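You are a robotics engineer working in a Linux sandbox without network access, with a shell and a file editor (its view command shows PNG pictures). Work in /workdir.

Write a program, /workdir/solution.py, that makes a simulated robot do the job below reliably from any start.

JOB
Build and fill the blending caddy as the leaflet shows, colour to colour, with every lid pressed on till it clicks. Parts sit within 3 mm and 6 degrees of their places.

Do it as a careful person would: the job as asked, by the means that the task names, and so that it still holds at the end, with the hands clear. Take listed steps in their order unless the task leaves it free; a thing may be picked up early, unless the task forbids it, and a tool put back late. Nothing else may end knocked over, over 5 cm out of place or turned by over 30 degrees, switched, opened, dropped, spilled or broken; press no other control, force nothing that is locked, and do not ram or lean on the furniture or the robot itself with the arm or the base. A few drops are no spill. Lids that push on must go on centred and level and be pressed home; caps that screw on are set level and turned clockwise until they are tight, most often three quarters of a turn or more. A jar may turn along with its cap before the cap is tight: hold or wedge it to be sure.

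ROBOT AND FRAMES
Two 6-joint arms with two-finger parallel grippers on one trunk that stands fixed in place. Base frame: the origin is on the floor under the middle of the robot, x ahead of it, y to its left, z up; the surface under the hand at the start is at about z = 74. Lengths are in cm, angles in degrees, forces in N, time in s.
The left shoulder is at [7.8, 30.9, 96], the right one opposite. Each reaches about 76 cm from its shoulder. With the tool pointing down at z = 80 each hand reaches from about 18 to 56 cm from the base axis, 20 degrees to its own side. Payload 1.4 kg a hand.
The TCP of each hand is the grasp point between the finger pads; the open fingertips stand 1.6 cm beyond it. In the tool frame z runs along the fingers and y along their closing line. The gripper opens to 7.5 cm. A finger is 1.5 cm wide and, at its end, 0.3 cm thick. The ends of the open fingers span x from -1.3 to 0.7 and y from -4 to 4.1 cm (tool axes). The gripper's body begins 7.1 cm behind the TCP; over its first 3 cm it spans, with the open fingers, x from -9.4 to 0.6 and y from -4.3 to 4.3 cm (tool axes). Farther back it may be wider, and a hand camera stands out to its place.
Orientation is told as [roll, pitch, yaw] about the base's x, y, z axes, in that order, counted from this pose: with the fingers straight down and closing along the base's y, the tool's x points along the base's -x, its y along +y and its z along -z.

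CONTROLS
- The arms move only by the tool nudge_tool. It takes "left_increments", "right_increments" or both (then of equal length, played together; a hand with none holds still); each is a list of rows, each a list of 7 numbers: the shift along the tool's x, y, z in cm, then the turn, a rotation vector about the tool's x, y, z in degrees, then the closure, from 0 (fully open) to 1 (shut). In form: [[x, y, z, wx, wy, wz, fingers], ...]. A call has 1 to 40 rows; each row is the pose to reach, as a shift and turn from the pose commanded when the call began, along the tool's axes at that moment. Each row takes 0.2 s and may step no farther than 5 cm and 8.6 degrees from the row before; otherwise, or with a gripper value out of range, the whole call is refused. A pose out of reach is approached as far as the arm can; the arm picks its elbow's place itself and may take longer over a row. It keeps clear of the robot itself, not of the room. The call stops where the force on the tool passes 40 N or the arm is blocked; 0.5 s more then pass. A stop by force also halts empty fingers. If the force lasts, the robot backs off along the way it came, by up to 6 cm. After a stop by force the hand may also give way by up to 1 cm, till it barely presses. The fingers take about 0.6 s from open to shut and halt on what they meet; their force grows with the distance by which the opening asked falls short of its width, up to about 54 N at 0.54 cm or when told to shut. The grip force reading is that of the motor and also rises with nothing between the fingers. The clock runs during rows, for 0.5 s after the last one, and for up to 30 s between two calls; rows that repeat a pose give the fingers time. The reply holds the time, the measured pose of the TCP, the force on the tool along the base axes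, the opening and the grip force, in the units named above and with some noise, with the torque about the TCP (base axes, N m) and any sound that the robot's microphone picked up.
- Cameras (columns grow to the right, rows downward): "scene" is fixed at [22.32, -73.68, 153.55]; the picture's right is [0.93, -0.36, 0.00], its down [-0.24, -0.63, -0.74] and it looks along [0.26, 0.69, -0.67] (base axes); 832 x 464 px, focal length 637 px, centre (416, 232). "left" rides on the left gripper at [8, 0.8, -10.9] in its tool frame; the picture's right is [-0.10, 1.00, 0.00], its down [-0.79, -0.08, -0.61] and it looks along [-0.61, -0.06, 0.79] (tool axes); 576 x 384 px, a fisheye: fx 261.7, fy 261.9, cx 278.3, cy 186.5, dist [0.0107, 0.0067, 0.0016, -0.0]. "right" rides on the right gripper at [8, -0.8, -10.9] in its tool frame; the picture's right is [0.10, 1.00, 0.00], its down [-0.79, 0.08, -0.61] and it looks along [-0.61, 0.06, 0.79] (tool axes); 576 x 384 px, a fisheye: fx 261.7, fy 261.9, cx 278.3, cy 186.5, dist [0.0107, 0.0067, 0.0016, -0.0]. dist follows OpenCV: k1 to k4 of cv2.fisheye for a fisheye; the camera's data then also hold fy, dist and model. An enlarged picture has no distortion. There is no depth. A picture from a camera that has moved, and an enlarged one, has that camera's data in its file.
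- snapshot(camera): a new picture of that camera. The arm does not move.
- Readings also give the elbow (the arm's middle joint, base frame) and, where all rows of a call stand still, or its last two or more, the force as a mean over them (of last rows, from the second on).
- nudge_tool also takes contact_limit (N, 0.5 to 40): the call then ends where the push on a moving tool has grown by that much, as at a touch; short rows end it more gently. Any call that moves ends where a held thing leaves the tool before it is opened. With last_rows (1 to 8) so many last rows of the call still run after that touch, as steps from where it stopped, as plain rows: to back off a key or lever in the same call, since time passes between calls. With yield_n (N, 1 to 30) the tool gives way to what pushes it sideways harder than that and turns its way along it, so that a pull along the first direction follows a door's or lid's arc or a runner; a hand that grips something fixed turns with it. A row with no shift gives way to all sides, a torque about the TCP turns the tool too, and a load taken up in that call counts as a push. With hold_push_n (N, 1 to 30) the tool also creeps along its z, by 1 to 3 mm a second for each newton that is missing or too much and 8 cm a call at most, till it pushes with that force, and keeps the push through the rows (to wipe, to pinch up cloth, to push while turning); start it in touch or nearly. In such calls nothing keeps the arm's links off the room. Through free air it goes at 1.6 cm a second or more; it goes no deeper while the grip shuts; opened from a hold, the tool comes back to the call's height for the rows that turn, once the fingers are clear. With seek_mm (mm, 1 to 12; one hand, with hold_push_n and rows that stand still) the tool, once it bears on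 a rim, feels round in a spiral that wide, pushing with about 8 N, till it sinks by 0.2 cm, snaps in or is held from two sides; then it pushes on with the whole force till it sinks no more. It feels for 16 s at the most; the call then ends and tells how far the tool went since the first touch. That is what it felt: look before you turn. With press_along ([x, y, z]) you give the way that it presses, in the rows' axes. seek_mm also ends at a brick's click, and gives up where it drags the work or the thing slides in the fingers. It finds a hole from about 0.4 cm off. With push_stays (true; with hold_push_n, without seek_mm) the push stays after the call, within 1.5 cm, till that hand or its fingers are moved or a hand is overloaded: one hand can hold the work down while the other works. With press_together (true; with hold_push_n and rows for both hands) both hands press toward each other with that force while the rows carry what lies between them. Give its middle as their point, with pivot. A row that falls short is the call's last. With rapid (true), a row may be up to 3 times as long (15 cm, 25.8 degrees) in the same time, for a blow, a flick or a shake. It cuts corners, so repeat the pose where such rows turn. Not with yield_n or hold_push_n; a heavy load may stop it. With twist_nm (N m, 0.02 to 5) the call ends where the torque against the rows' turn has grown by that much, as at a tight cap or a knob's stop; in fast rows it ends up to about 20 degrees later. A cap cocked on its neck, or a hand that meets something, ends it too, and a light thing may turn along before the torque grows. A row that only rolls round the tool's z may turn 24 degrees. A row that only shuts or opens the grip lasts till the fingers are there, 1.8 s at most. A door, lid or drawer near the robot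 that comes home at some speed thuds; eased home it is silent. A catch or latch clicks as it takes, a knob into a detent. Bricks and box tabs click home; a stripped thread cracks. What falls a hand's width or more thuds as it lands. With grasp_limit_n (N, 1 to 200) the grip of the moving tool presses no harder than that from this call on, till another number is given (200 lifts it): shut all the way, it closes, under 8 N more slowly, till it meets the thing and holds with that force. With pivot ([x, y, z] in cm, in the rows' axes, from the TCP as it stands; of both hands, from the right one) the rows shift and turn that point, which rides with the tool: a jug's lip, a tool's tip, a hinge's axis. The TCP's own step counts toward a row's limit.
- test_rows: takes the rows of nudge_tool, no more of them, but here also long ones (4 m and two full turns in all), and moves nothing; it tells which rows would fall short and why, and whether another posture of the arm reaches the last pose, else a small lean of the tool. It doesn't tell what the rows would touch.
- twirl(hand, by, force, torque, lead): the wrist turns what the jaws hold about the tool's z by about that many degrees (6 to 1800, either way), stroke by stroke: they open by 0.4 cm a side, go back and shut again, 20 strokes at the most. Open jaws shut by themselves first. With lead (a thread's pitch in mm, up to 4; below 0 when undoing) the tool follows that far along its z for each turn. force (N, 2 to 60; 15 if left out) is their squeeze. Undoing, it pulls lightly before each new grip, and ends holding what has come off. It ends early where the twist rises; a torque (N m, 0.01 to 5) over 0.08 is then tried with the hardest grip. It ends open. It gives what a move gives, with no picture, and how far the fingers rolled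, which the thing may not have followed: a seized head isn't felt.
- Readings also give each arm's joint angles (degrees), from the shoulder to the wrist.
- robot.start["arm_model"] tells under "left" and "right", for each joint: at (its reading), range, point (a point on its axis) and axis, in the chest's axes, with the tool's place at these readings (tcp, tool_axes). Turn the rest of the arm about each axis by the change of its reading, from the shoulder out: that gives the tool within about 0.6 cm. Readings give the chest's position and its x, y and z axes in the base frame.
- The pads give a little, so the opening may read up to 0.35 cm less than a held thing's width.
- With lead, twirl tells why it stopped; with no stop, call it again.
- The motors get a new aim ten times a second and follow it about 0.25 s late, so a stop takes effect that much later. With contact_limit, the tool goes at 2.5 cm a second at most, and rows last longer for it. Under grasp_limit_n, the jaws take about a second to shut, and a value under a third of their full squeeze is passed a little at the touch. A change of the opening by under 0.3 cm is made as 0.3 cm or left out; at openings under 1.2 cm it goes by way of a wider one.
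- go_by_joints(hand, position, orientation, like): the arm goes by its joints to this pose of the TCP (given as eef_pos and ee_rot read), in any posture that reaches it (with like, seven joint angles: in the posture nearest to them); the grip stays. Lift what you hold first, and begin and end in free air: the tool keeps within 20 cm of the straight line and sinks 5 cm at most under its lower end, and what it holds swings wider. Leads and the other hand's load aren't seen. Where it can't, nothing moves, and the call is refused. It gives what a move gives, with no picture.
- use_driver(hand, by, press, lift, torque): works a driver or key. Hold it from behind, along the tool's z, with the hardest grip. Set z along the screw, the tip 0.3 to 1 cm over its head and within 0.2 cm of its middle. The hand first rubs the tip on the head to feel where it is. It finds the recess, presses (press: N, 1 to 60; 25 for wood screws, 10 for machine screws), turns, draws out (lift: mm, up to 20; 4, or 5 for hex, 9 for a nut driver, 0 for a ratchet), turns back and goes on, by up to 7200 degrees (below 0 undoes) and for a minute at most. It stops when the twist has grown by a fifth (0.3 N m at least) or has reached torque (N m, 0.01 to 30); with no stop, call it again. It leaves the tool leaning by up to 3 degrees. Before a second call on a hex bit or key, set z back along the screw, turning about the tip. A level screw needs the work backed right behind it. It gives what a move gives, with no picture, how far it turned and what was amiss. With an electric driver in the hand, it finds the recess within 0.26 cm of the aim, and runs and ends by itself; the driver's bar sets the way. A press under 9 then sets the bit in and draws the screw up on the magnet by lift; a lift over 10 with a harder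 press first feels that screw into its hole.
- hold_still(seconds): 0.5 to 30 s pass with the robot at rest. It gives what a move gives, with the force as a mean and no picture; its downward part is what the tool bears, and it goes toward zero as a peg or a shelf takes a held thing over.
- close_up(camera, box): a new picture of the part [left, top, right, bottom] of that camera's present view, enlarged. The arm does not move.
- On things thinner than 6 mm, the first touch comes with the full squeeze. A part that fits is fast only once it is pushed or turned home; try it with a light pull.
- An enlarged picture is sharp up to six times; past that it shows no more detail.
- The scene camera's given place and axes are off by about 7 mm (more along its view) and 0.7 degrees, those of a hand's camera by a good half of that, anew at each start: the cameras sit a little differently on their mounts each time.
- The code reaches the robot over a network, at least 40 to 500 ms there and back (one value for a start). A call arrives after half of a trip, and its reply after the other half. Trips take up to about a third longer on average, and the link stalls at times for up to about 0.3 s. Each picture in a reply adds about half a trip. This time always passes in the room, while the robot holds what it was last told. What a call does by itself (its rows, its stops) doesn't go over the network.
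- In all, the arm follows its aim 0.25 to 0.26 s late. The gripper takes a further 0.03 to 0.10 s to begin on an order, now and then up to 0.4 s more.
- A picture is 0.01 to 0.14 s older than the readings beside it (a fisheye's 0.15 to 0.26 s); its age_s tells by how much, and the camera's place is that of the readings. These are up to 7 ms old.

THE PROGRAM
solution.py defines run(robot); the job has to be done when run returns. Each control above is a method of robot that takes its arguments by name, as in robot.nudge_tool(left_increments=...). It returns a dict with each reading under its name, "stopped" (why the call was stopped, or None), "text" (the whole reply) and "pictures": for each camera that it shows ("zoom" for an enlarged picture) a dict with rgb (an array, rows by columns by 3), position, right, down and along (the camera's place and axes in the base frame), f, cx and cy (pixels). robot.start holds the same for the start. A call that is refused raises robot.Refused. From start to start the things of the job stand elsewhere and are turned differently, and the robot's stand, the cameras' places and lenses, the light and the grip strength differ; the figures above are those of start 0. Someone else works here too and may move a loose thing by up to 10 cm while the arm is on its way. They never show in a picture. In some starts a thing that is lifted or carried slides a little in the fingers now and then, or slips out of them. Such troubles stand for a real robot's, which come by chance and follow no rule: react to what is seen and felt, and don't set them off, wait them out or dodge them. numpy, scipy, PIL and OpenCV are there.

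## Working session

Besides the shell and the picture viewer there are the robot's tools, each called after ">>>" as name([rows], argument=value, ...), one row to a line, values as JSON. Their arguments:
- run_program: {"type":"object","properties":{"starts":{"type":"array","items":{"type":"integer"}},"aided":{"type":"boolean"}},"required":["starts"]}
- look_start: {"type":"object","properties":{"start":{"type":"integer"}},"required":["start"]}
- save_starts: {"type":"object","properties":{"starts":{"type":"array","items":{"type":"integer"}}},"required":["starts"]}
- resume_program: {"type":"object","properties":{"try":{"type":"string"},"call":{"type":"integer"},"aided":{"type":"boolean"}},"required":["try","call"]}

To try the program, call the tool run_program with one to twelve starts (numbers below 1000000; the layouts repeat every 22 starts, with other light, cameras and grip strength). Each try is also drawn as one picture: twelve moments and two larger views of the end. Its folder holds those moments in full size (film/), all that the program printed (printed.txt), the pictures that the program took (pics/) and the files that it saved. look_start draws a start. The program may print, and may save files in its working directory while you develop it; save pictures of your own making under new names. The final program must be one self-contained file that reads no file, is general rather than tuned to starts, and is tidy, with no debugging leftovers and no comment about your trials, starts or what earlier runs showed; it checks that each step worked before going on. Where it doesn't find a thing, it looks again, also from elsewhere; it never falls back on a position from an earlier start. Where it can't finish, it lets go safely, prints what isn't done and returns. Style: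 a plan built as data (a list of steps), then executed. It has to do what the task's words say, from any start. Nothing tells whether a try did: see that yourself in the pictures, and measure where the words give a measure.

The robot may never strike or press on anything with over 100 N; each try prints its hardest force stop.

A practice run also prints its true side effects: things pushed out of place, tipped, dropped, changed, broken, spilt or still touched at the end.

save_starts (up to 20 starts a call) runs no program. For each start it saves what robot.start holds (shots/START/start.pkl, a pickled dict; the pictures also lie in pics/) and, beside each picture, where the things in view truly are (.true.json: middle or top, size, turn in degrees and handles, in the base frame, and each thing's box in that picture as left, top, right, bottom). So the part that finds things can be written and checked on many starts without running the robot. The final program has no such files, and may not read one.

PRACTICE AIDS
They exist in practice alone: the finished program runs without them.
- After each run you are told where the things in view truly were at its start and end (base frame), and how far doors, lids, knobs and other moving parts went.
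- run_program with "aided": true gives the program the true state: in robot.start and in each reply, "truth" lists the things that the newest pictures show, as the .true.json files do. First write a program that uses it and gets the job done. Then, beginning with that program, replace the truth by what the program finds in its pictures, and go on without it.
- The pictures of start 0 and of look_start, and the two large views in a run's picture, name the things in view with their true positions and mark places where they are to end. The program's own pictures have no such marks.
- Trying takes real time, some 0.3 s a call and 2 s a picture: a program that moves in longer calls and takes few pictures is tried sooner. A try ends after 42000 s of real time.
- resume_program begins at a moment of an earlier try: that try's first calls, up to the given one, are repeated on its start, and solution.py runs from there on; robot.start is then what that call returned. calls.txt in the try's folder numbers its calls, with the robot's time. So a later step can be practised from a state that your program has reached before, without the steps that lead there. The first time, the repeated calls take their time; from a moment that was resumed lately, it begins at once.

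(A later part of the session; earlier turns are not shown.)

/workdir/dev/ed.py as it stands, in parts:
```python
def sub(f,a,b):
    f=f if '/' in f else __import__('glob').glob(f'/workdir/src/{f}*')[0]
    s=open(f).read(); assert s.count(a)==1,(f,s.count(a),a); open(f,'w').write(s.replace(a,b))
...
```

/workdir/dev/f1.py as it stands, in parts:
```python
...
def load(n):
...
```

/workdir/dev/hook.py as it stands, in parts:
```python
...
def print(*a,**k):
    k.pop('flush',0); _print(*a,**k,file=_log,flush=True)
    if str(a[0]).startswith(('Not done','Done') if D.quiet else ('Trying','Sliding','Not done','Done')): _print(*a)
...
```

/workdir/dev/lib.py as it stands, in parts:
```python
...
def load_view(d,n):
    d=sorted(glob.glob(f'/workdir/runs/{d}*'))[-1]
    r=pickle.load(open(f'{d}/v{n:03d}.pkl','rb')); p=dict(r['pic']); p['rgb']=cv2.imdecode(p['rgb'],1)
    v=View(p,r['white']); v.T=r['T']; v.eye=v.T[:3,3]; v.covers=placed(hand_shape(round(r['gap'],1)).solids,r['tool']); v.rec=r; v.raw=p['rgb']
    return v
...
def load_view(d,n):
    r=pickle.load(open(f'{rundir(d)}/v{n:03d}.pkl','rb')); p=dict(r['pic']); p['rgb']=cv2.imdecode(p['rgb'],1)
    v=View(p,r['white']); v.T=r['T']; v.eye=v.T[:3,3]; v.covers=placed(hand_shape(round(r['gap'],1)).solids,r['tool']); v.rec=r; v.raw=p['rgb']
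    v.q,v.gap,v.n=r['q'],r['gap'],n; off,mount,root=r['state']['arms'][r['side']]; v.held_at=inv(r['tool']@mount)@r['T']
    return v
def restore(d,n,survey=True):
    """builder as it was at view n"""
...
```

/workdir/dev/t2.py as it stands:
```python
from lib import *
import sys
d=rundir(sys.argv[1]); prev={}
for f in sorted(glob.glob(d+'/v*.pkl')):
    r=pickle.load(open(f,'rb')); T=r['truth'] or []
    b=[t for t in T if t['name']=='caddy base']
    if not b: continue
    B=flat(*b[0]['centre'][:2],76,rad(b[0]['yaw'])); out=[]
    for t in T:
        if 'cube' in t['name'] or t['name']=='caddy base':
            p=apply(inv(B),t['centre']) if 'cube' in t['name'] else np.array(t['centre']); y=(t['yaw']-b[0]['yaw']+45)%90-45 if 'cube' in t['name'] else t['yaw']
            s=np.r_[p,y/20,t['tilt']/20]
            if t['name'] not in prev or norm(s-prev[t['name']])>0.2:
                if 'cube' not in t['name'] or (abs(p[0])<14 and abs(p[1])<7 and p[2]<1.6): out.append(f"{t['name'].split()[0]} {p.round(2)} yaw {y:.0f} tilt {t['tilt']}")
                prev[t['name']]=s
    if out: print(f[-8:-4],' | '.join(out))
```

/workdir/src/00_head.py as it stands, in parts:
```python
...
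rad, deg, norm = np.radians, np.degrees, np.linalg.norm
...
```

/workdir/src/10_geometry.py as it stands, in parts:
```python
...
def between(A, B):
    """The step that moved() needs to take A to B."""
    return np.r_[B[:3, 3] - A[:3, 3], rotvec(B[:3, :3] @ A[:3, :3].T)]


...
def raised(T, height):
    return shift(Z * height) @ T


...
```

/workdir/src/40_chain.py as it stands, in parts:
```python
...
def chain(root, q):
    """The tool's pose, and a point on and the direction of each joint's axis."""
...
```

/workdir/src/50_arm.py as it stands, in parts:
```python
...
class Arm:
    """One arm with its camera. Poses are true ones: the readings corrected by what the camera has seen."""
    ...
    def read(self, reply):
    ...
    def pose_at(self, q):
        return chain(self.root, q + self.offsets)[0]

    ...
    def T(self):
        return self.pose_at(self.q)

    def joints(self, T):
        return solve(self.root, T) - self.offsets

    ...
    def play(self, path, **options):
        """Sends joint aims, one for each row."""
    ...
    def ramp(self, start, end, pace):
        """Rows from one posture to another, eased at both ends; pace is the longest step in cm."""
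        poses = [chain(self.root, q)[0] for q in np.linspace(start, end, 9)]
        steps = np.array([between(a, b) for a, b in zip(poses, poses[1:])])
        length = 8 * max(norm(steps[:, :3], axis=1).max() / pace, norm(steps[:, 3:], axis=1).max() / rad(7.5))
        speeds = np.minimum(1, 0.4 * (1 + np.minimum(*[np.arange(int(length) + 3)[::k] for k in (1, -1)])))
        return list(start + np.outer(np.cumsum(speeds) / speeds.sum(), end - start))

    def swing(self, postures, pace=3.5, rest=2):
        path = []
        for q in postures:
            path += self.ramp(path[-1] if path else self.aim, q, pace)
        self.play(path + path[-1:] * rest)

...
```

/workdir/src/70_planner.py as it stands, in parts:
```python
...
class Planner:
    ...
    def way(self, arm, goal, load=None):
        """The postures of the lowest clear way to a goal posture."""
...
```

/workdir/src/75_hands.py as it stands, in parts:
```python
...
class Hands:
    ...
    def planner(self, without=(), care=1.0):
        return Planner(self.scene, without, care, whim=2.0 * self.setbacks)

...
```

```bash
cd /workdir/dev; sed -n 250,282p ../runs/036_start82/log.txt | cut -c1-150; awk '$1>288 && $1<296' ../runs/036_start82/calls.txt; cat resume.py; for d in ../runs/0{26,30,36}_start*; do if ls $d/v001.pkl >/dev/null 2>&1; then echo $d; fi; done
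```

```text
   grip set 1.8 cpu 1.6 left pitch 25 width 3.3 open 4.7 cost 2.7 at [61.56 43.54 75.06] tilt 0
    v102 loose 0.98/187 [0.9 -1.6 -0.0|0.2 0.1 0.4]
    v103 held 1.00/162 [-1.2 0.6 -1.9|0.2 0.0 0.1]
insert yellow lid t=1106 real=1093 cpu=87
    v104 caddy 0.73/223 [-0.1 -3.3 -0.3|-0.7 0.5 -0.1]
    v105 held 1.00/156 [-0.6 -0.4 0.1|-0.1 -0.2 -0.1]
    v105 caddy 0.52/155 [2.3 -0.4 0.6|0.6 -0.1 -1.2]
   line [2.7 6.5 22.8|0.1 -0.7 2.2] 
    v106 held 1.00/158 [0.1 0.0 0.1|0.1 -0.1 0.0]
    v106 caddy 0.32/54 [0.0 0.0 0.0|0.0 0.0 0.0]
Trying to press the yellow lid on: the base is not where it was.
insert yellow lid t=1138 real=1135 cpu=90
    v108 caddy 0.76/235 [2.6 -5.3 0.4|-0.3 -0.0 -0.1]
    v109 held 1.00/156 [-0.3 0.1 -0.2|-0.1 0.1 -0.0]
    v109 caddy 0.51/127 [-0.4 0.0 0.4|-0.0 -0.2 1.4]
   line [4.3 8.8 24.1|1.3 -0.2 -1.9] 
    v110 held 1.00/158 [0.4 -0.0 0.1|0.0 -0.1 0.0]
    v110 caddy 0.49/117 [0.0 0.0 0.0|0.0 0.0 0.0]
Trying to press the yellow lid on: the base is not where it was.
lay_down yellow lid t=1172 real=1172 cpu=93
    v112 held 1.00/154 [-0.3 -0.4 0.3|0.0 0.1 -0.0]
   lower -0.04 of 0.00 [-0.1 -0.8 -0.4|-0.0 -0.0 0.2] F [-1.5  1.2  5.3]
pick yellow lid t=1205 real=1205 cpu=94
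   grip set 3.4 cpu 2.0 left pitch 20 width 3.3 open 3.9 cost 4.0 at [54.    2.   73.97] tilt 0
    v113 loose 1.00/190 [1.2 0.0 0.2|-0.1 -0.2 0.3]
    v114 held 1.00/158 [-0.7 -0.1 -1.4|0.2 0.2 0.0]
insert yellow lid t=1222 real=1219 cpu=96
    v115 caddy 0.65/202 [0.9 -6.3 1.4|-0.4 0.1 -0.1]
    v116 held 1.00/159 [0.1 0.3 -0.2|0.2 -0.0 0.1]
    v116 caddy 0.42/108 [0.0 0.0 0.0|0.0 0.0 0.0]
Trying to press the yellow lid on: the base is not where it was.
insert yellow lid t=1244 real=1244 cpu=99
    v118 caddy 0.65/212 [0.6 -4.2 0.6|-0.3 -0.0 -0.1]
289 491.2 s close_up
290 499.2 s nudge_tool
291 499.3 s close_up
292 499.8 s close_up
293 501.5 s nudge_tool
294 503.5 s nudge_tool
295 504.9 s nudge_tool

# ---- resume hook: RESUME=(start, [seated parts], lost part, last)
def resume(number, seated, lost, last):
    first=pickle.load(open(f'/workdir/shots/{number}/start.pkl','rb'))
    def init(self,robot):
        D.B=self; now=robot.start
        print('TRUTH',[(t['name'],t['centre'],t['yaw'],t['tilt']) for t in now.get('truth') or () if t['name']==true_name(Part(lost,None,None,None))])
        class R:
            start=first; Refused=robot.Refused
            def __getattr__(s,k): return getattr(robot,k)
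        _init(self,R())
        for a in self.arms: a.read(now); a.aim=a.q.copy(); a.closure=0.0
    Builder.__init__=init
    def fix(self):
        for name in seated:
            p=self.scene.parts[name]; p.local,p.carrier,p.fast=p.seat.copy(),self.base,True
        p=self.scene.parts[lost]; p.put(None); p.last=np.array(last,float)
    PLAN[:]=[PLAN[0],Step('fix',fix),Step('fit '+lost,Builder.fit_in,(lost,))]
../runs/036_start45
../runs/036_start69
../runs/036_start77
../runs/036_start82
```

```bash
cd /workdir; cp -r src bak/src_036; cat > solution.py <<'E'
def run(robot):
    r=robot.snapshot(camera='scene')
    for t in r['truth']:
        if 'cube' in t['name'] or 'base' in t['name'] or 'pink lid' in t['name']: print(t['name'],t['centre'],t['yaw'],t['tilt'])
    print(r['text'][:900])
E
```

```text
(no output)
```

>>> resume_program(try="036_start82", call=289, aided=true)

```text
start 82: the program ran to its end; ended at 491 s after 1 calls; force stops 0; side effects: bc pink lid is still touched; picture: runs/037_start82/film.png
truly, at the start (base frame, cm): caddy base middle [50.9, 5.5, 75.0], turned 38.0 degrees; pink ink cube middle [59.3, 32.4, 75.9], turned -48.0 degrees; pink mini blender middle [56.9, -31.5, 80.0], turned -106.0 degrees; orange ink cube middle [36.2, 40.1, 75.7], turned 133.0 degrees; orange mini blender middle [60.6, -18.2, 80.0], turned -106.0 degrees; yellow ink cube middle [57.5, 38.8, 75.9], turned -82.0 degrees; yellow mini blender middle [55.7, -35.9, 80.0], turned -106.0 degrees; teal ink cube middle [50.1, 32.2, 75.9], turned -4.0 degrees; teal mini blender middle [59.4, -22.6, 80.0], turned -106.0 degrees; purple ink cube middle [42.2, 36.6, 75.9], turned -174.0 degrees; purple mini blender middle [58.1, -27.1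, 80.0], turned -106.0 degrees; wooden upright middle [51.1, -18.9, 79.3], turned -106.0 degrees; wooden upright middle [47.9, -30.4, 79.3], turned -106.0 degrees; tool rail middle [41.5, -22.4, 76.2], turned -106.0 degrees; pink lid middle [58.7, 26.8, 75.4], turned -89.0 degrees; orange lid middle [50.7, 26.1, 75.4], turned -81.0 degrees
truly, at the end (base frame, cm): caddy base middle [37.8, 1.4, 75.0], turned 57.0 degrees; pink ink cube middle [35.7, -7.2, 76.4], turned -123.0 degrees; pink mini blender middle [56.9, -31.5, 80.0], turned -106.0 degrees; orange ink cube middle [37.9, -3.8, 76.4], turned 147.0 degrees; orange mini blender middle [60.6, -18.2, 80.0], turned -106.0 degrees; yellow ink cube middle [40.2, -0.2, 76.4], turned -124.0 degrees; yellow mini blender middle [55.7, -35.9, 80.0], turned -106.0 degrees; teal ink cube middle [42.6, 3.3, 76.4], turned -33.0 degrees; teal mini blender middle [59.4, -22.6, 80.0], turned -106.0 degrees; purple ink cube middle [44.9, 6.8, 76.4], turned 147.0 degrees; purple mini blender middle [58.1, -27.1, 80.0], turned -106.0 degrees; wooden upright middle [51.1, -18.9, 79.3], turned -106.0 degrees; wooden upright middle [47.9, -30.4, 79.3], turned -106.0 degrees; tool rail middle [41.5, -22.4, 76.2], turned -106.0 degrees; pink lid middle [58.9, 26.8, 77.0], turned -90.0 degrees; orange lid middle [50.7, 26.1, 75.4], turned -81.0 degrees
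caddy base [37.8, 1.4, 75.0] 57.0 0
pink ink cube [35.7, -7.2, 76.4] -123.0 0
orange ink cube [37.9, -3.8, 76.4] 147.0 0
yellow ink cube [40.2, -0.2, 76.4] -124.0 0
teal ink cube [42.6, 3.3, 76.4] -33.0 0
purple ink cube [44.9, 6.8, 76.4] 147.0 0
pink lid [58.9, 26.8, 76.9] -90.0 0
taken
```

```bash
cd /workdir/dev; cat > t4.py <<'E'
from lib import *
B,v=restore('036_start82',54); a=B.arm
v53=load_view('036_start82',53)
a.q=v53.q.copy(); a.aim=a.q.copy(); a.gap=3.2; a.closure=1
P=B.planner(care=0.3); way=P.way(a,v.q,B.load(a)); path=[]
for q in way: path+=a.ramp(path[-1] if path else a.q,q,2.5)
pickle.dump((np.array(way),np.array(path),a.offsets,B.base.T),open('/workdir/dev/path.pkl','wb'))
print(repr(np.array(way).round(4).tolist()),a.offsets.round(5).tolist(),a.root.tolist(),deg(a.offsets))
E
python t4.py; ls /workdir/shots
```

```text
[[-0.0595, 1.0792, 0.8678, 0.9136, -0.0185, -0.0035], [-0.4271, 1.2546, 0.5179, 1.0986, -0.0452, -0.0707], [-0.8821, 0.8047, 1.3788, 0.7034, -0.1012, -0.2203], [-0.8821, 0.8084, 1.3825, 0.696, -0.1012, -0.2203]] [-0.02826, 0.00323, -0.015, -0.0616, -0.01164, -0.06273] [5.99, 29.98, 96.0] [-1.619  0.185 -0.859 -3.53  -0.667 -3.594]
0
1
10
11
12
13
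14
15
16
17
18
19
2
3
4
5
6
7
70
74
8
9
```

>>> save_starts(starts=[82])

```text
shots/82: start.pkl, pics/000_scene.true.json, pics/000_right.true.json, pics/000_left.true.json
```

```bash
cd /workdir; cat src/*.py > solution.py; cat >> solution.py <<'E'
import pickle
np.set_printoptions(precision=1,suppress=True,linewidth=200)
def run(robot):
    first=pickle.load(open('/workdir/shots/82/start.pkl','rb'))
    way,path,off,BT=pickle.load(open('/workdir/dev/path.pkl','rb'))
    class R:
        start=first; Refused=robot.Refused
        def __getattr__(s,k): return getattr(robot,k)
    a=Arm(R(),'left'); a.offsets=off; a.read(robot.start); a.aim=a.q.copy(); a.closure=1.0
    for i,q in enumerate(path):
        a.play([q])
        s=between(a.pose_at(q),a.T); o=''
        if i%3==0:
            tr={t['name']:t for t in robot.snapshot(camera='left')['truth']}
            if 'pink lid' in tr: o=str(np.array(tr['pink lid']['centre'])-a.T[:3,3])
        print(i,a.T[:3,3],'err',s[:3],deg(a.q-q),a.force,o)
    for t in robot.snapshot(camera='scene')['truth']:
        if 'cube' in t['name']: print(t['name'],t['centre'],t['yaw'],t['tilt'])
E
```

```text
(no output)
```

>>> resume_program(try="036_start82", call=289, aided=true)

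```text
start 82: the program ran to its end; ended at 518 s after 40 calls; force stops 0; side effects: bc pink lid is still touched; picture: runs/039_start82/film.png
truly, at the start (base frame, cm): caddy base middle [50.9, 5.5, 75.0], turned 38.0 degrees; pink ink cube middle [59.3, 32.4, 75.9], turned -48.0 degrees; pink mini blender middle [56.9, -31.5, 80.0], turned -106.0 degrees; orange ink cube middle [36.2, 40.1, 75.7], turned 133.0 degrees; orange mini blender middle [60.6, -18.2, 80.0], turned -106.0 degrees; yellow ink cube middle [57.5, 38.8, 75.9], turned -82.0 degrees; yellow mini blender middle [55.7, -35.9, 80.0], turned -106.0 degrees; teal ink cube middle [50.1, 32.2, 75.9], turned -4.0 degrees; teal mini blender middle [59.4, -22.6, 80.0], turned -106.0 degrees; purple ink cube middle [42.2, 36.6, 75.9], turned -174.0 degrees; purple mini blender middle [58.1, -27.1, 80.0], turned -106.0 degrees; wooden upright middle [51.1, -18.9, 79.3], turned -106.0 degrees; wooden upright middle [47.9, -30.4, 79.3], turned -106.0 degrees; tool rail middle [41.5, -22.4, 76.2], turned -106.0 degrees; pink lid middle [58.7, 26.8, 75.4], turned -89.0 degrees; orange lid middle [50.7, 26.1, 75.4], turned -81.0 degrees
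truly, at the end (base frame, cm): caddy base middle [37.8, 1.4, 75.0], turned 57.0 degrees; pink ink cube middle [35.7, -7.2, 76.4], turned -123.0 degrees; pink mini blender middle [56.9, -31.5, 80.0], turned -106.0 degrees; orange ink cube middle [37.9, -3.8, 76.4], turned 147.0 degrees; orange mini blender middle [60.6, -18.2, 80.0], turned -106.0 degrees; yellow ink cube middle [40.2, -0.2, 76.4], turned -124.0 degrees; yellow mini blender middle [55.7, -35.9, 80.0], turned -106.0 degrees; teal ink cube middle [42.6, 3.3, 76.4], turned -33.0 degrees; teal mini blender middle [59.4, -22.6, 80.0], turned -106.0 degrees; purple ink cube middle [44.9, 6.8, 76.4], turned 147.0 degrees; purple mini blender middle [58.1, -27.1, 80.0], turned -106.0 degrees; wooden upright middle [51.1, -18.9, 79.3], turned -106.0 degrees; wooden upright middle [47.9, -30.4, 79.3], turned -106.0 degrees; tool rail middle [41.5, -22.4, 76.2], turned -106.0 degrees; pink lid middle [35.8, -6.7, 79.9], turned -123.0 degrees; orange lid middle [50.7, 26.1, 75.4], turned -81.0 degrees
-0.1 -0.2] 
5 [60.5 22.6 81.7] err [0.1 0.1 0.4] [ 0.2 -1.   1.1 -0.8  0.2 -0.1] [-2.2  0.3 -1. ] 
6 [60.5 20.1 81.8] err [ 0.2 -0.   0.5] [ 0.1 -1.1  1.2 -1.1  0.3  0.1] [-4.4 -0.2  0.3] [-1.4  1.4 -1.1]
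7 [60.2 17.5 81.9] err [ 0.2 -0.2  0.6] [-0.1 -0.8  0.2 -0.3  0.3 -0. ] [-2.  -0.6  0.1] 
8 [59.8 15.3 81.9] err [ 0.2 -0.   0.6] [ 0.1 -1.3  1.3 -1.   0.3 -0. ] [-4.4  0.3 -0.3] 
9 [59.5 12.8 82. ] err [ 0.4 -0.2  0.8] [ 0.  -0.7 -0.2 -0.3  0.3 -0.1] [-0.5 -0.6 -0.5] [-1.4  1.4 -1.2]
10 [58.9 10.6 81.8] err [ 0.3 -0.   0.5] [ 0.2  0.4 -1.9  0.8  0.3 -0.1] [ 1.1 -0.1 -0.3] 
11 [58.1  8.2 81.9] err [ 0.3 -0.1  0.6] [ 0.  -0.1 -1.   0.3  0.1  0.1] [ 1.6 -1.2  0.4] 
12 [57.4  6.4 81.9] err [ 0.3 -0.1  0.6] [ 0.1 -0.4 -0.6  0.1  0.2  0.2] [ 0.5 -0.7  0.8] [-1.6  1.7 -1.3]
13 [57.   5.6 81.7] err [0.2 0.  0.4] [ 0.2  0.8 -2.4  1.3  0.3 -0. ] [ 0.9 -0.8 -0.5] 
14 [56.3  4.7 81.6] err [ 0.1 -0.   0.3] [ 0.1 -0.  -0.6  0.3  0.2 -0.1] [-2.8  1.3  0. ] 
15 [55.3  3.1 81.9] err [ 0.3 -0.1  0.5] [ 0.1  0.4 -2.   0.9  0.2 -0. ] [-1.3  0.5  0.8] [-1.5  1.8 -1.6]
16 [53.5  1.2 81.5] err [ 0.2 -0.1  0. ] [-0.   1.7 -3.5  2.   0.1 -0. ] [-0.9 -0.1 -1. ] 
17 [51.5 -0.1 81.1] err [-0.1  0.3 -0.4] [ 0.3  1.6 -2.5  2.2  0.3  0.3] [ 1.  -0.3 -1.1] 
18 [49.9 -1.9 81.5] err [0.1 0.  0. ] [ 0.1  1.7 -3.5  2.7  0.2  0.3] [ 3.8 -1.6 -0.9] [-1.   1.3 -1.3]
19 [47.9 -3.2 81.6] err [0.1 0.2 0.1] [ 0.3  1.2 -2.8  2.5  0.4  0.5] [ 2.6 -2.8 -0.6] 
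20 [45.8 -4.6 81.6] err [ 0.1 -0.   0.1] [ 0.1  1.1 -2.3  1.9  0.1 -0.1] [-0.1  0.3  0.1] 
21 [43.6 -5.5 81.4] err [ 0.1  0.2 -0. ] [ 0.3  0.9 -1.8  1.8  0.4  0.3] [ 2.3 -2.5 -0.3] [-0.7  1.2 -1.3]
22 [41.4 -6.4 81.4] err [0.1 0.2 0. ] [ 0.3  0.8 -1.7  1.8  0.2  0.2] [ 1.9 -2.3 -0.7] 
23 [39.1 -7.1 81.3] err [ 0.   0.2 -0.1] [ 0.3  0.6 -1.1  1.3  0.3  0.3] [ 0.9 -1.2 -0.8] 
24 [37.2 -7.6 81.3] err [0.  0.1 0. ] [ 0.2  0.6 -1.4  1.6  0.3  0.1] [ 2.1 -1.2 -0.7] [-0.6  1.2 -1.4]
25 [36.3 -7.8 81.2] err [0.1 0.1 0. ] [ 0.3  0.7 -1.4  1.5  0.3  0.2] [ 1.8 -2.7 -0.4] 
26 [36.3 -7.9 81.2] err [0.1 0.  0.1] [ 0.2  0.6 -1.4  1.3  0.3  0.2] [ 2.1 -2.  -0.5] 
27 [36.4 -7.8 81.2] err [0.1 0.  0.2] [ 0.2  0.4 -1.2  1.3  0.3  0.2] [ 1.5 -2.   0.6] [-0.6  1.1 -1.3]
28 [36.4 -7.9 81.2] err [0.2 0.  0.2] [ 0.3  0.4 -1.4  1.4  0.4  0.2] [ 2.6 -1.   0.1] 
pink ink cube [35.7, -7.2, 76.4] -123.0 0
orange ink cube [37.9, -3.8, 76.4] 147.0 0
yellow ink cube [40.2, -0.2, 76.4] -124.0 0
teal ink cube [42.6, 3.3, 76.4] -33.0 0
purple ink cube [44.9, 6.8, 76.4] 147.0 0
```

```bash
cd /workdir; cat src/*.py > solution.py; cat >> solution.py <<'E'
import pickle
np.set_printoptions(precision=1,suppress=True,linewidth=200)
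def run(robot):
    first=pickle.load(open('/workdir/shots/82/start.pkl','rb'))
    way,path,off,BT=pickle.load(open('/workdir/dev/path.pkl','rb'))
    class R:
        start=first; Refused=robot.Refused
        def __getattr__(s,k): return getattr(robot,k)
    a=Arm(R(),'left'); a.offsets=off; a.read(robot.start); a.aim=a.q.copy(); a.closure=1.0
    up=lambda q,h: a.joints(raised(a.pose_at(q),h))
    def cubes(): return {t['name']:(t['centre'],t['tilt']) for t in robot.snapshot(camera='scene')['truth'] if 'cube' in t['name']}
    c0=cubes()
    for k in (12,14,16,18,20,22,24):
        a.swing([up(way[0],4)]); t=a.reply['t']
        a.play([up(q,4) for q in path[3:k]])
        print(k,'dt %.1f'%(a.reply['t']-t),'err',between(a.pose_at(a.aim),a.T)[:3],deg(a.q-a.aim))
    for h in (2,1.5,1,0.5,0,-0.5):
        a.swing([up(way[-1],5),up(way[0],5),up(way[0],h)]); t=a.reply['t']
        a.play([up(q,h) for q in path[3:]])
        c=cubes(); print(h,'dt %.1f'%(a.reply['t']-t),len(path)-3,{k:v for k,v in c.items() if v!=c0.get(k)})
E
```

```text
(no output)
```

>>> resume_program(try="036_start82", call=289, aided=true)

```text
start 82: the program ran to its end; ended at 606 s after 33 calls; force stops 0; side effects: bc pink lid is still touched; picture: runs/040_start82/film.png
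truly, at the start (base frame, cm): caddy base middle [50.9, 5.5, 75.0], turned 38.0 degrees; pink ink cube middle [59.3, 32.4, 75.9], turned -48.0 degrees; pink mini blender middle [56.9, -31.5, 80.0], turned -106.0 degrees; orange ink cube middle [36.2, 40.1, 75.7], turned 133.0 degrees; orange mini blender middle [60.6, -18.2, 80.0], turned -106.0 degrees; yellow ink cube middle [57.5, 38.8, 75.9], turned -82.0 degrees; yellow mini blender middle [55.7, -35.9, 80.0], turned -106.0 degrees; teal ink cube middle [50.1, 32.2, 75.9], turned -4.0 degrees; teal mini blender middle [59.4, -22.6, 80.0], turned -106.0 degrees; purple ink cube middle [42.2, 36.6, 75.9], turned -174.0 degrees; purple mini blender middle [58.1, -27.1, 80.0], turned -106.0 degrees; wooden upright middle [51.1, -18.9, 79.3], turned -106.0 degrees; wooden upright middle [47.9, -30.4, 79.3], turned -106.0 degrees; tool rail middle [41.5, -22.4, 76.2], turned -106.0 degrees; pink lid middle [58.7, 26.8, 75.4], turned -89.0 degrees; orange lid middle [50.7, 26.1, 75.4], turned -81.0 degrees
truly, at the end (base frame, cm): caddy base middle [35.2, 0.4, 75.0], turned 51.0 degrees; pink ink cube middle [32.1, -8.0, 76.4], turned -129.0 degrees; pink mini blender middle [56.9, -31.5, 80.0], turned -106.0 degrees; orange ink cube middle [34.0, -5.8, 77.9], turned 127.0 degrees; orange mini blender middle [60.6, -18.2, 80.0], turned -106.0 degrees; yellow ink cube middle [37.3, -1.4, 76.4], turned -129.0 degrees; yellow mini blender middle [55.7, -35.9, 80.0], turned -106.0 degrees; teal mini blender middle [59.4, -22.6, 80.0], turned -106.0 degrees; purple mini blender middle [58.1, -27.1, 80.0], turned -106.0 degrees; wooden upright middle [51.1, -18.9, 79.3], turned -106.0 degrees; wooden upright middle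 [47.9, -30.4, 79.3], turned -106.0 degrees; tool rail middle [41.5, -22.4, 76.2], turned -106.0 degrees; pink lid middle [37.5, -5.4, 80.0], turned -123.0 degrees; orange lid middle [50.7, 26.1, 75.4], turned -81.0 degrees; yellow lid middle [59.4, 44.7, 75.4], turned -139.0 degrees; teal lid middle [52.9, 45.6, 75.4], turned 45.0 degrees
12 dt 2.7 err [-0.  -0.1  0.7] [ 0.  -2.9  4.3 -1.9  0.3 -0.2]
14 dt 3.1 err [ 0.3 -0.2  0.7] [ 0.1 -0.9  0.5 -0.8  0.3  0. ]
16 dt 3.3 err [ 0.5 -0.4  1.1] [-0.  -1.7  1.1 -1.7  0.3  0.1]
18 dt 3.6 err [-0.2  0.2  0.3] [ 0.2  1.6 -4.   3.5  0.5  0.3]
20 dt 4.0 err [-0.   0.   0.3] [ 0.1  0.7 -2.2  2.   0.3  0.3]
22 dt 4.5 err [ 0.2 -0.2  0.6] [ 0.  -0.3 -0.8  0.4  0.3  0.1]
24 dt 4.9 err [ 0.1 -0.1  0.4] [ 0.1  0.6 -1.9  1.6  0.3  0.4]
2 dt 5.8 26 {}
1.5 dt 5.8 26 {}
1 dt 5.8 26 {}
0.5 dt 5.8 26 {'pink ink cube': ([35.8, -7.2, 76.7], 12)}
0 dt 5.9 26 {'pink ink cube': ([35.7, -7.2, 76.7], 12), 'orange ink cube': ([38.2, -4.0, 76.8], 13), 'yellow ink cube': ([40.1, -0.2, 76.4], 0)}
-0.5 dt 5.8 26 {'pink ink cube': ([32.1, -8.0, 76.4], 0), 'orange ink cube': ([34.0, -5.8, 77.9], 69), 'yellow ink cube': ([37.3, -1.4, 76.4], 0)}
```

```bash
cd /workdir/dev; cat ed.py; cat > e1.py <<'E'
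from ed import *
sub('50','''        """Rows from one posture to another, eased at both ends; pace is the longest step in cm."""
        poses = [chain(self.root, q)[0] for q in np.linspace(start, end, 9)]
        steps = np.array([between(a, b) for a, b in zip(poses, poses[1:])])
        length = 8 * max(norm(steps[:, :3], axis=1).max() / pace, norm(steps[:, 3:], axis=1).max() / rad(7.5))
        speeds = np.minimum(1, 0.4 * (1 + np.minimum(*[np.arange(int(length) + 3)[::k] for k in (1, -1)])))
''','''        """Rows from one posture to another, eased at both ends; pace is the longest step in cm.

        Shoulder and elbow trail their aims unevenly, so their shares of a step count even where they cancel.
        """
        poses = [chain(self.root, q)[0] for q in np.linspace(start, end, 9)]
        steps = 8 * np.array([between(a, b) for a, b in zip(poses, poses[1:])])
        way = max(norm(steps[:, :3], axis=1).max(), np.abs(end - start)[1:3] @ (50, 30))
        length = max(way / pace, norm(steps[:, 3:], axis=1).max() / rad(7.5))
        speeds = np.minimum(1, 0.25 * (1 + np.minimum(*[np.arange(int(length) + 4)[::k] for k in (1, -1)])))
''')
E
python e1.py; cd ..; cat > dev/probe.py <<'E'
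import pickle
np.set_printoptions(precision=1,suppress=True,linewidth=200)
def run(robot):
    first=pickle.load(open('/workdir/shots/82/start.pkl','rb'))
    way,path,off,BT=pickle.load(open('/workdir/dev/path.pkl','rb'))
    class R:
        start=first; Refused=robot.Refused
        def __getattr__(s,k): return getattr(robot,k)
    a=Arm(R(),'left'); a.offsets=off; a.read(robot.start); a.aim=a.q.copy(); a.closure=1.0
    up=lambda q,h: a.joints(raised(a.pose_at(q),h))
    def cubes(): return {t['name']:(t['centre'],t['tilt']) for t in robot.snapshot(camera='scene')['truth'] if 'cube' in t['name']}
    c0=cubes()
    def check(*w):
        c=cubes(); d={k:v for k,v in c.items() if k in c0 and (abs(v[1]-c0[k][1])>1 or norm(np.subtract(v[0],c0[k][0]))>0.05)}; c0.update(c)
        print(*w,'z %.1f'%a.T[2,3],d)
    a.swing([up(way[0],3)])
    for h in (0.5,0,-0.4,-0.8,-1.2,-1.5):
        a.swing([up(way[0],h)]); t=a.reply['t']
        a.swing([up(q,h) for q in way[1:3]],2.5,3); check('in',h,'dt %.1f'%(a.reply['t']-t))
        a.swing([up(q,h) for q in way[1::-1]],2.5,3); check('out',h)
E
cat src/*.py dev/probe.py > solution.py
```

```text
def sub(f,a,b):
    f=f if '/' in f else __import__('glob').glob(f'/workdir/src/{f}*')[0]
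    s=open(f).read(); assert s.count(a)==1,(f,s.count(a),a); open(f,'w').write(s.replace(a,b))
def cut(f,a,b,new):
    f=f if '/' in f else __import__('glob').glob(f'/workdir/src/{f}*')[0]
    s=open(f).read(); assert s.count(a)==1,(f,s.count(a),a); i=s.index(a); j=s.index(b,i+1) if b else len(s); open(f,'w').write(s[:i]+new+s[j:])
```

>>> resume_program(try="036_start82", call=289, aided=true)

```text
start 82: the program ran to its end; ended at 602 s after 32 calls; force stops 0; side effects: bc pink lid is still touched; picture: runs/041_start82/film.png
truly, at the start (base frame, cm): caddy base middle [50.9, 5.5, 75.0], turned 38.0 degrees; pink ink cube middle [59.3, 32.4, 75.9], turned -48.0 degrees; pink mini blender middle [56.9, -31.5, 80.0], turned -106.0 degrees; orange ink cube middle [36.2, 40.1, 75.7], turned 133.0 degrees; orange mini blender middle [60.6, -18.2, 80.0], turned -106.0 degrees; yellow ink cube middle [57.5, 38.8, 75.9], turned -82.0 degrees; yellow mini blender middle [55.7, -35.9, 80.0], turned -106.0 degrees; teal ink cube middle [50.1, 32.2, 75.9], turned -4.0 degrees; teal mini blender middle [59.4, -22.6, 80.0], turned -106.0 degrees; purple ink cube middle [42.2, 36.6, 75.9], turned -174.0 degrees; purple mini blender middle [58.1, -27.1, 80.0], turned -106.0 degrees; wooden upright middle [51.1, -18.9, 79.3], turned -106.0 degrees; wooden upright middle [47.9, -30.4, 79.3], turned -106.0 degrees; tool rail middle [41.5, -22.4, 76.2], turned -106.0 degrees; pink lid middle [58.7, 26.8, 75.4], turned -89.0 degrees; orange lid middle [50.7, 26.1, 75.4], turned -81.0 degrees
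truly, at the end (base frame, cm): caddy base middle [37.8, 1.4, 75.0], turned 57.0 degrees; pink ink cube middle [35.7, -7.2, 76.4], turned -123.0 degrees; pink mini blender middle [56.9, -31.5, 80.0], turned -106.0 degrees; orange ink cube middle [37.9, -3.8, 76.4], turned 147.0 degrees; orange mini blender middle [60.6, -18.2, 80.0], turned -106.0 degrees; yellow ink cube middle [40.2, -0.2, 76.4], turned -124.0 degrees; yellow mini blender middle [55.7, -35.9, 80.0], turned -106.0 degrees; teal ink cube middle [42.6, 3.3, 76.4], turned -33.0 degrees; teal mini blender middle [59.4, -22.6, 80.0], turned -106.0 degrees; purple ink cube middle [44.9, 6.8, 76.4], turned 147.0 degrees; purple mini blender middle [58.1, -27.1, 80.0], turned -106.0 degrees; wooden upright middle [51.1, -18.9, 79.3], turned -106.0 degrees; wooden upright middle [47.9, -30.4, 79.3], turned -106.0 degrees; tool rail middle [41.5, -22.4, 76.2], turned -106.0 degrees; pink lid middle [58.6, 26.7, 78.5], turned -89.0 degrees; orange lid middle [50.7, 26.1, 75.4], turned -81.0 degrees
in 0.5 dt 8.3 z 81.8 {}
out 0.5 z 81.6 {}
in 0 dt 8.1 z 81.3 {}
out 0 z 81.1 {}
in -0.4 dt 7.9 z 80.8 {}
out -0.4 z 80.7 {}
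in -0.8 dt 7.8 z 80.4 {}
out -0.8 z 80.3 {}
in -1.2 dt 7.9 z 80.0 {}
out -1.2 z 80.0 {}
in -1.5 dt 7.9 z 79.8 {}
out -1.5 z 79.8 {}
```

```bash
cd /workdir/runs; for s in 69 45; do echo == $s; sed -n 1,22p 036_start$s/log.txt | cut -c1-200; done; cd ../dev; python t2.py 036_start45 | head -12;  python t2.py 036_start69 | head -12; python t2.py 036_start77 | head -20
```

```text
== 69
drag  t=42 real=84 cpu=30
    v13 caddy 0.96/449 [1.0 -2.6 -4.4|0.4 1.3 0.1]
Sliding the base: the fingers stopped at 0.8 cm instead of 5.0.
drag  t=102 real=121 cpu=33
    v15 caddy 0.92/377 [-6.6 7.6 1.2|1.1 -0.2 0.2]
    v16 caddy 0.92/372 [3.5 -1.2 3.5|1.2 -0.1 1.1]
pick pink cube t=156 real=163 cpu=36
   grip set 1.2 cpu 1.9 left pitch 18 width 3.3 open 4.7 cost 0.9 at [45.47 30.41 74.89] tilt 3
    v17 loose 0.98/205 [2.3 -2.4 -0.6|0.0 -1.2 -0.8]
    v18 held 0.97/172 [-1.1 -0.2 -1.5|0.3 -0.3 0.2]
insert pink cube t=183 real=182 cpu=38
    v19 caddy 0.99/334 [6.0 -4.5 -1.2|-1.5 0.4 -0.1]
    v20 held 0.97/174 [-0.2 0.5 0.2|-0.4 -0.1 -0.2]
    v20 caddy 0.98/231 [-0.4 0.2 0.2|0.0 0.0 0.0]
   line [8.2 -0.9 26.9|-2.0 -0.6 1.1]  TRUE [ 7.82  0.07 26.5 ] yaw 1 tilt 2
    v21 held 0.97/174 [0.0 0.0 -0.4|0.0 0.3 -0.2]
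    v21 caddy 0.88/229 [1.0 0.1 0.4|-0.1 0.1 0.1]
   line [-0.1 0.6 10.4|-0.1 -0.2 0.1]  TRUE [-1.36  0.97 10.5 ] yaw 0 tilt 1
   lower -0.02 of 0.60 [-0.1 1.0 -0.2|0.0 0.2 0.1] F [-0.5 -0.6  6.8]
    v22 caddy 0.92/206 [0.8 -0.5 0.7|-0.0 -0.1 0.0]
   v22 seated 0.97/177 [0.8 -0.3 -0.1|0.5 0.3 -0.3]  TRUE [-0.79  0.15 -0.5 ] yaw 0 tilt 0
pick orange cube t=218 real=214 cpu=39
== 45
drag  t=43 real=83 cpu=29
    v15 caddy 0.98/441 [0.8 0.7 2.9|-0.4 0.5 0.1]
   !play stopped in row 3 (left hand): the held thing left the tool; the commanded pose is now the measured one
Sliding the base: stopped in row 3 (left hand): the held thing left the tool; the commanded pose is now the measured one.
drag  t=113 real=131 cpu=32
    v17 caddy 0.98/442 [0.7 0.4 2.9|-0.4 0.6 -0.0]
   !play stopped in row 3 (left hand): the held thing left the tool; the commanded pose is now the measured one
Sliding the base: stopped in row 3 (left hand): the held thing left the tool; the commanded pose is now the measured one.
pick pink cube t=160 real=172 cpu=36
   grip set 0.6 cpu 2.6 left pitch 3 width 3.3 open 4.7 cost 0.7 at [45.6  36.88 74.73] tilt 3
    v19 recognise pink cube 0.00/0 at [0.  0.  0.7] tilt 0 cpu 0.6 TRUE [51.1, 32.4, 75.9] tilt 0
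    v19 loose 0.00/11 [0.0 0.0 0.0|0.0 0.0 0.0]
Trying to set the pink ink cube in its pocket: the pink cube is not where it was.
search pink cube t=175 real=183 cpu=39
    v20 recognise pink cube 0.85/212 at [50.05 32.35 75.81] tilt 7 cpu 6.6 TRUE [51.1, 32.4, 75.9] tilt 0
pick pink cube t=179 real=194 cpu=47
   grip set 1.3 cpu 2.5 left pitch -2 width 3.3 open 4.7 cost 1.3 at [49.98 32.32 75.11] tilt 7
    v21 recognise pink cube 0.85/182 at [50.01 32.25 75.83] tilt 1 cpu 7.1 TRUE [51.1, 32.4, 75.9] tilt 0
    v21 loose 0.84/181 [0.2 -0.6 0.3|3.2 -4.8 -0.6]
    v22 held 0.99/182 [0.8 -0.5 -0.3|-0.2 0.5 -0.2]
insert pink cube t=217 real=225 cpu=57
    v23 caddy 0.99/251 [-0.1 -1.8 3.4|-0.7 0.4 -0.2]
v001 caddy [50.  13.2 75. ] yaw -160 tilt 0
v016 caddy [42.8 10.5 75. ] yaw -164 tilt 0
v018 caddy [38.4  9.8 75. ] yaw -177 tilt 0
v025 pink [-8.46 -2.86  1.4 ] yaw 0 tilt 1
v026 pink [-8.36 -2.77  0.4 ] yaw 0 tilt 0
v031 orange [-4.15 -2.79  1.3 ] yaw 0 tilt 1
v032 orange [-4.16 -2.89  0.4 ] yaw 0 tilt 0
v037 yellow [-0.05 -2.9   1.4 ] yaw 0 tilt 1
v038 yellow [ 0.05 -2.81  0.4 ] yaw 0 tilt 0
v043 teal [ 4.25 -2.93  1.3 ] yaw -1 tilt 2
v044 teal [ 4.25 -2.93  0.4 ] yaw 0 tilt 0
v049 purple [ 8.36 -2.94  1.5 ] yaw -1 tilt 1
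v001 caddy [50.3  6.2 75. ] yaw 158 tilt 0
v016 caddy [40.4  5.5 75. ] yaw 145 tilt 0
v021 pink [-8.54 -2.8   1.5 ] yaw 0 tilt 1
v022 pink [-8.48 -2.88  0.4 ] yaw 0 tilt 0
v027 orange [-4.26 -2.98  1.4 ] yaw 0 tilt 0
v028 orange [-4.32 -2.9   0.4 ] yaw 0 tilt 0
v033 yellow [ 0.01 -2.8   1.5 ] yaw 0 tilt 0
v034 yellow [-0.02 -2.94  0.4 ] yaw 0 tilt 0
v039 teal [ 4.17 -2.82  1.5 ] yaw 0 tilt 0
v040 teal [ 4.15 -2.96  0.4 ] yaw 0 tilt 0
v045 purple [ 8.44 -2.64  1.4 ] yaw -1 tilt 0
v046 purple [ 8.39 -2.92  0.4 ] yaw 0 tilt 0
v001 caddy [49.7 11.6 75. ] yaw -82 tilt 0
v018 caddy [30.2  8.  75. ] yaw -85 tilt 0
v023 pink [-8.28 -2.89  1.5 ] yaw 1 tilt 2
v024 pink [-8.48 -2.87  0.4 ] yaw 0 tilt 0
v029 orange [-4.17 -2.95  1.4 ] yaw 0 tilt 1
v032 orange [-4.27 -2.94  0.4 ] yaw 0 tilt 0
v037 yellow [ 0.05 -2.92  1.5 ] yaw 0 tilt 1
v038 yellow [ 0.05 -2.92  0.4 ] yaw 0 tilt 0
v043 teal [ 4.26 -2.88  1.5 ] yaw 0 tilt 2
v044 teal [ 4.26 -2.88  0.4 ] yaw 0 tilt 0
v049 purple [ 8.48 -2.85  1.4 ] yaw 0 tilt 2
v050 purple [ 8.48 -2.85  0.4 ] yaw 0 tilt 0
```

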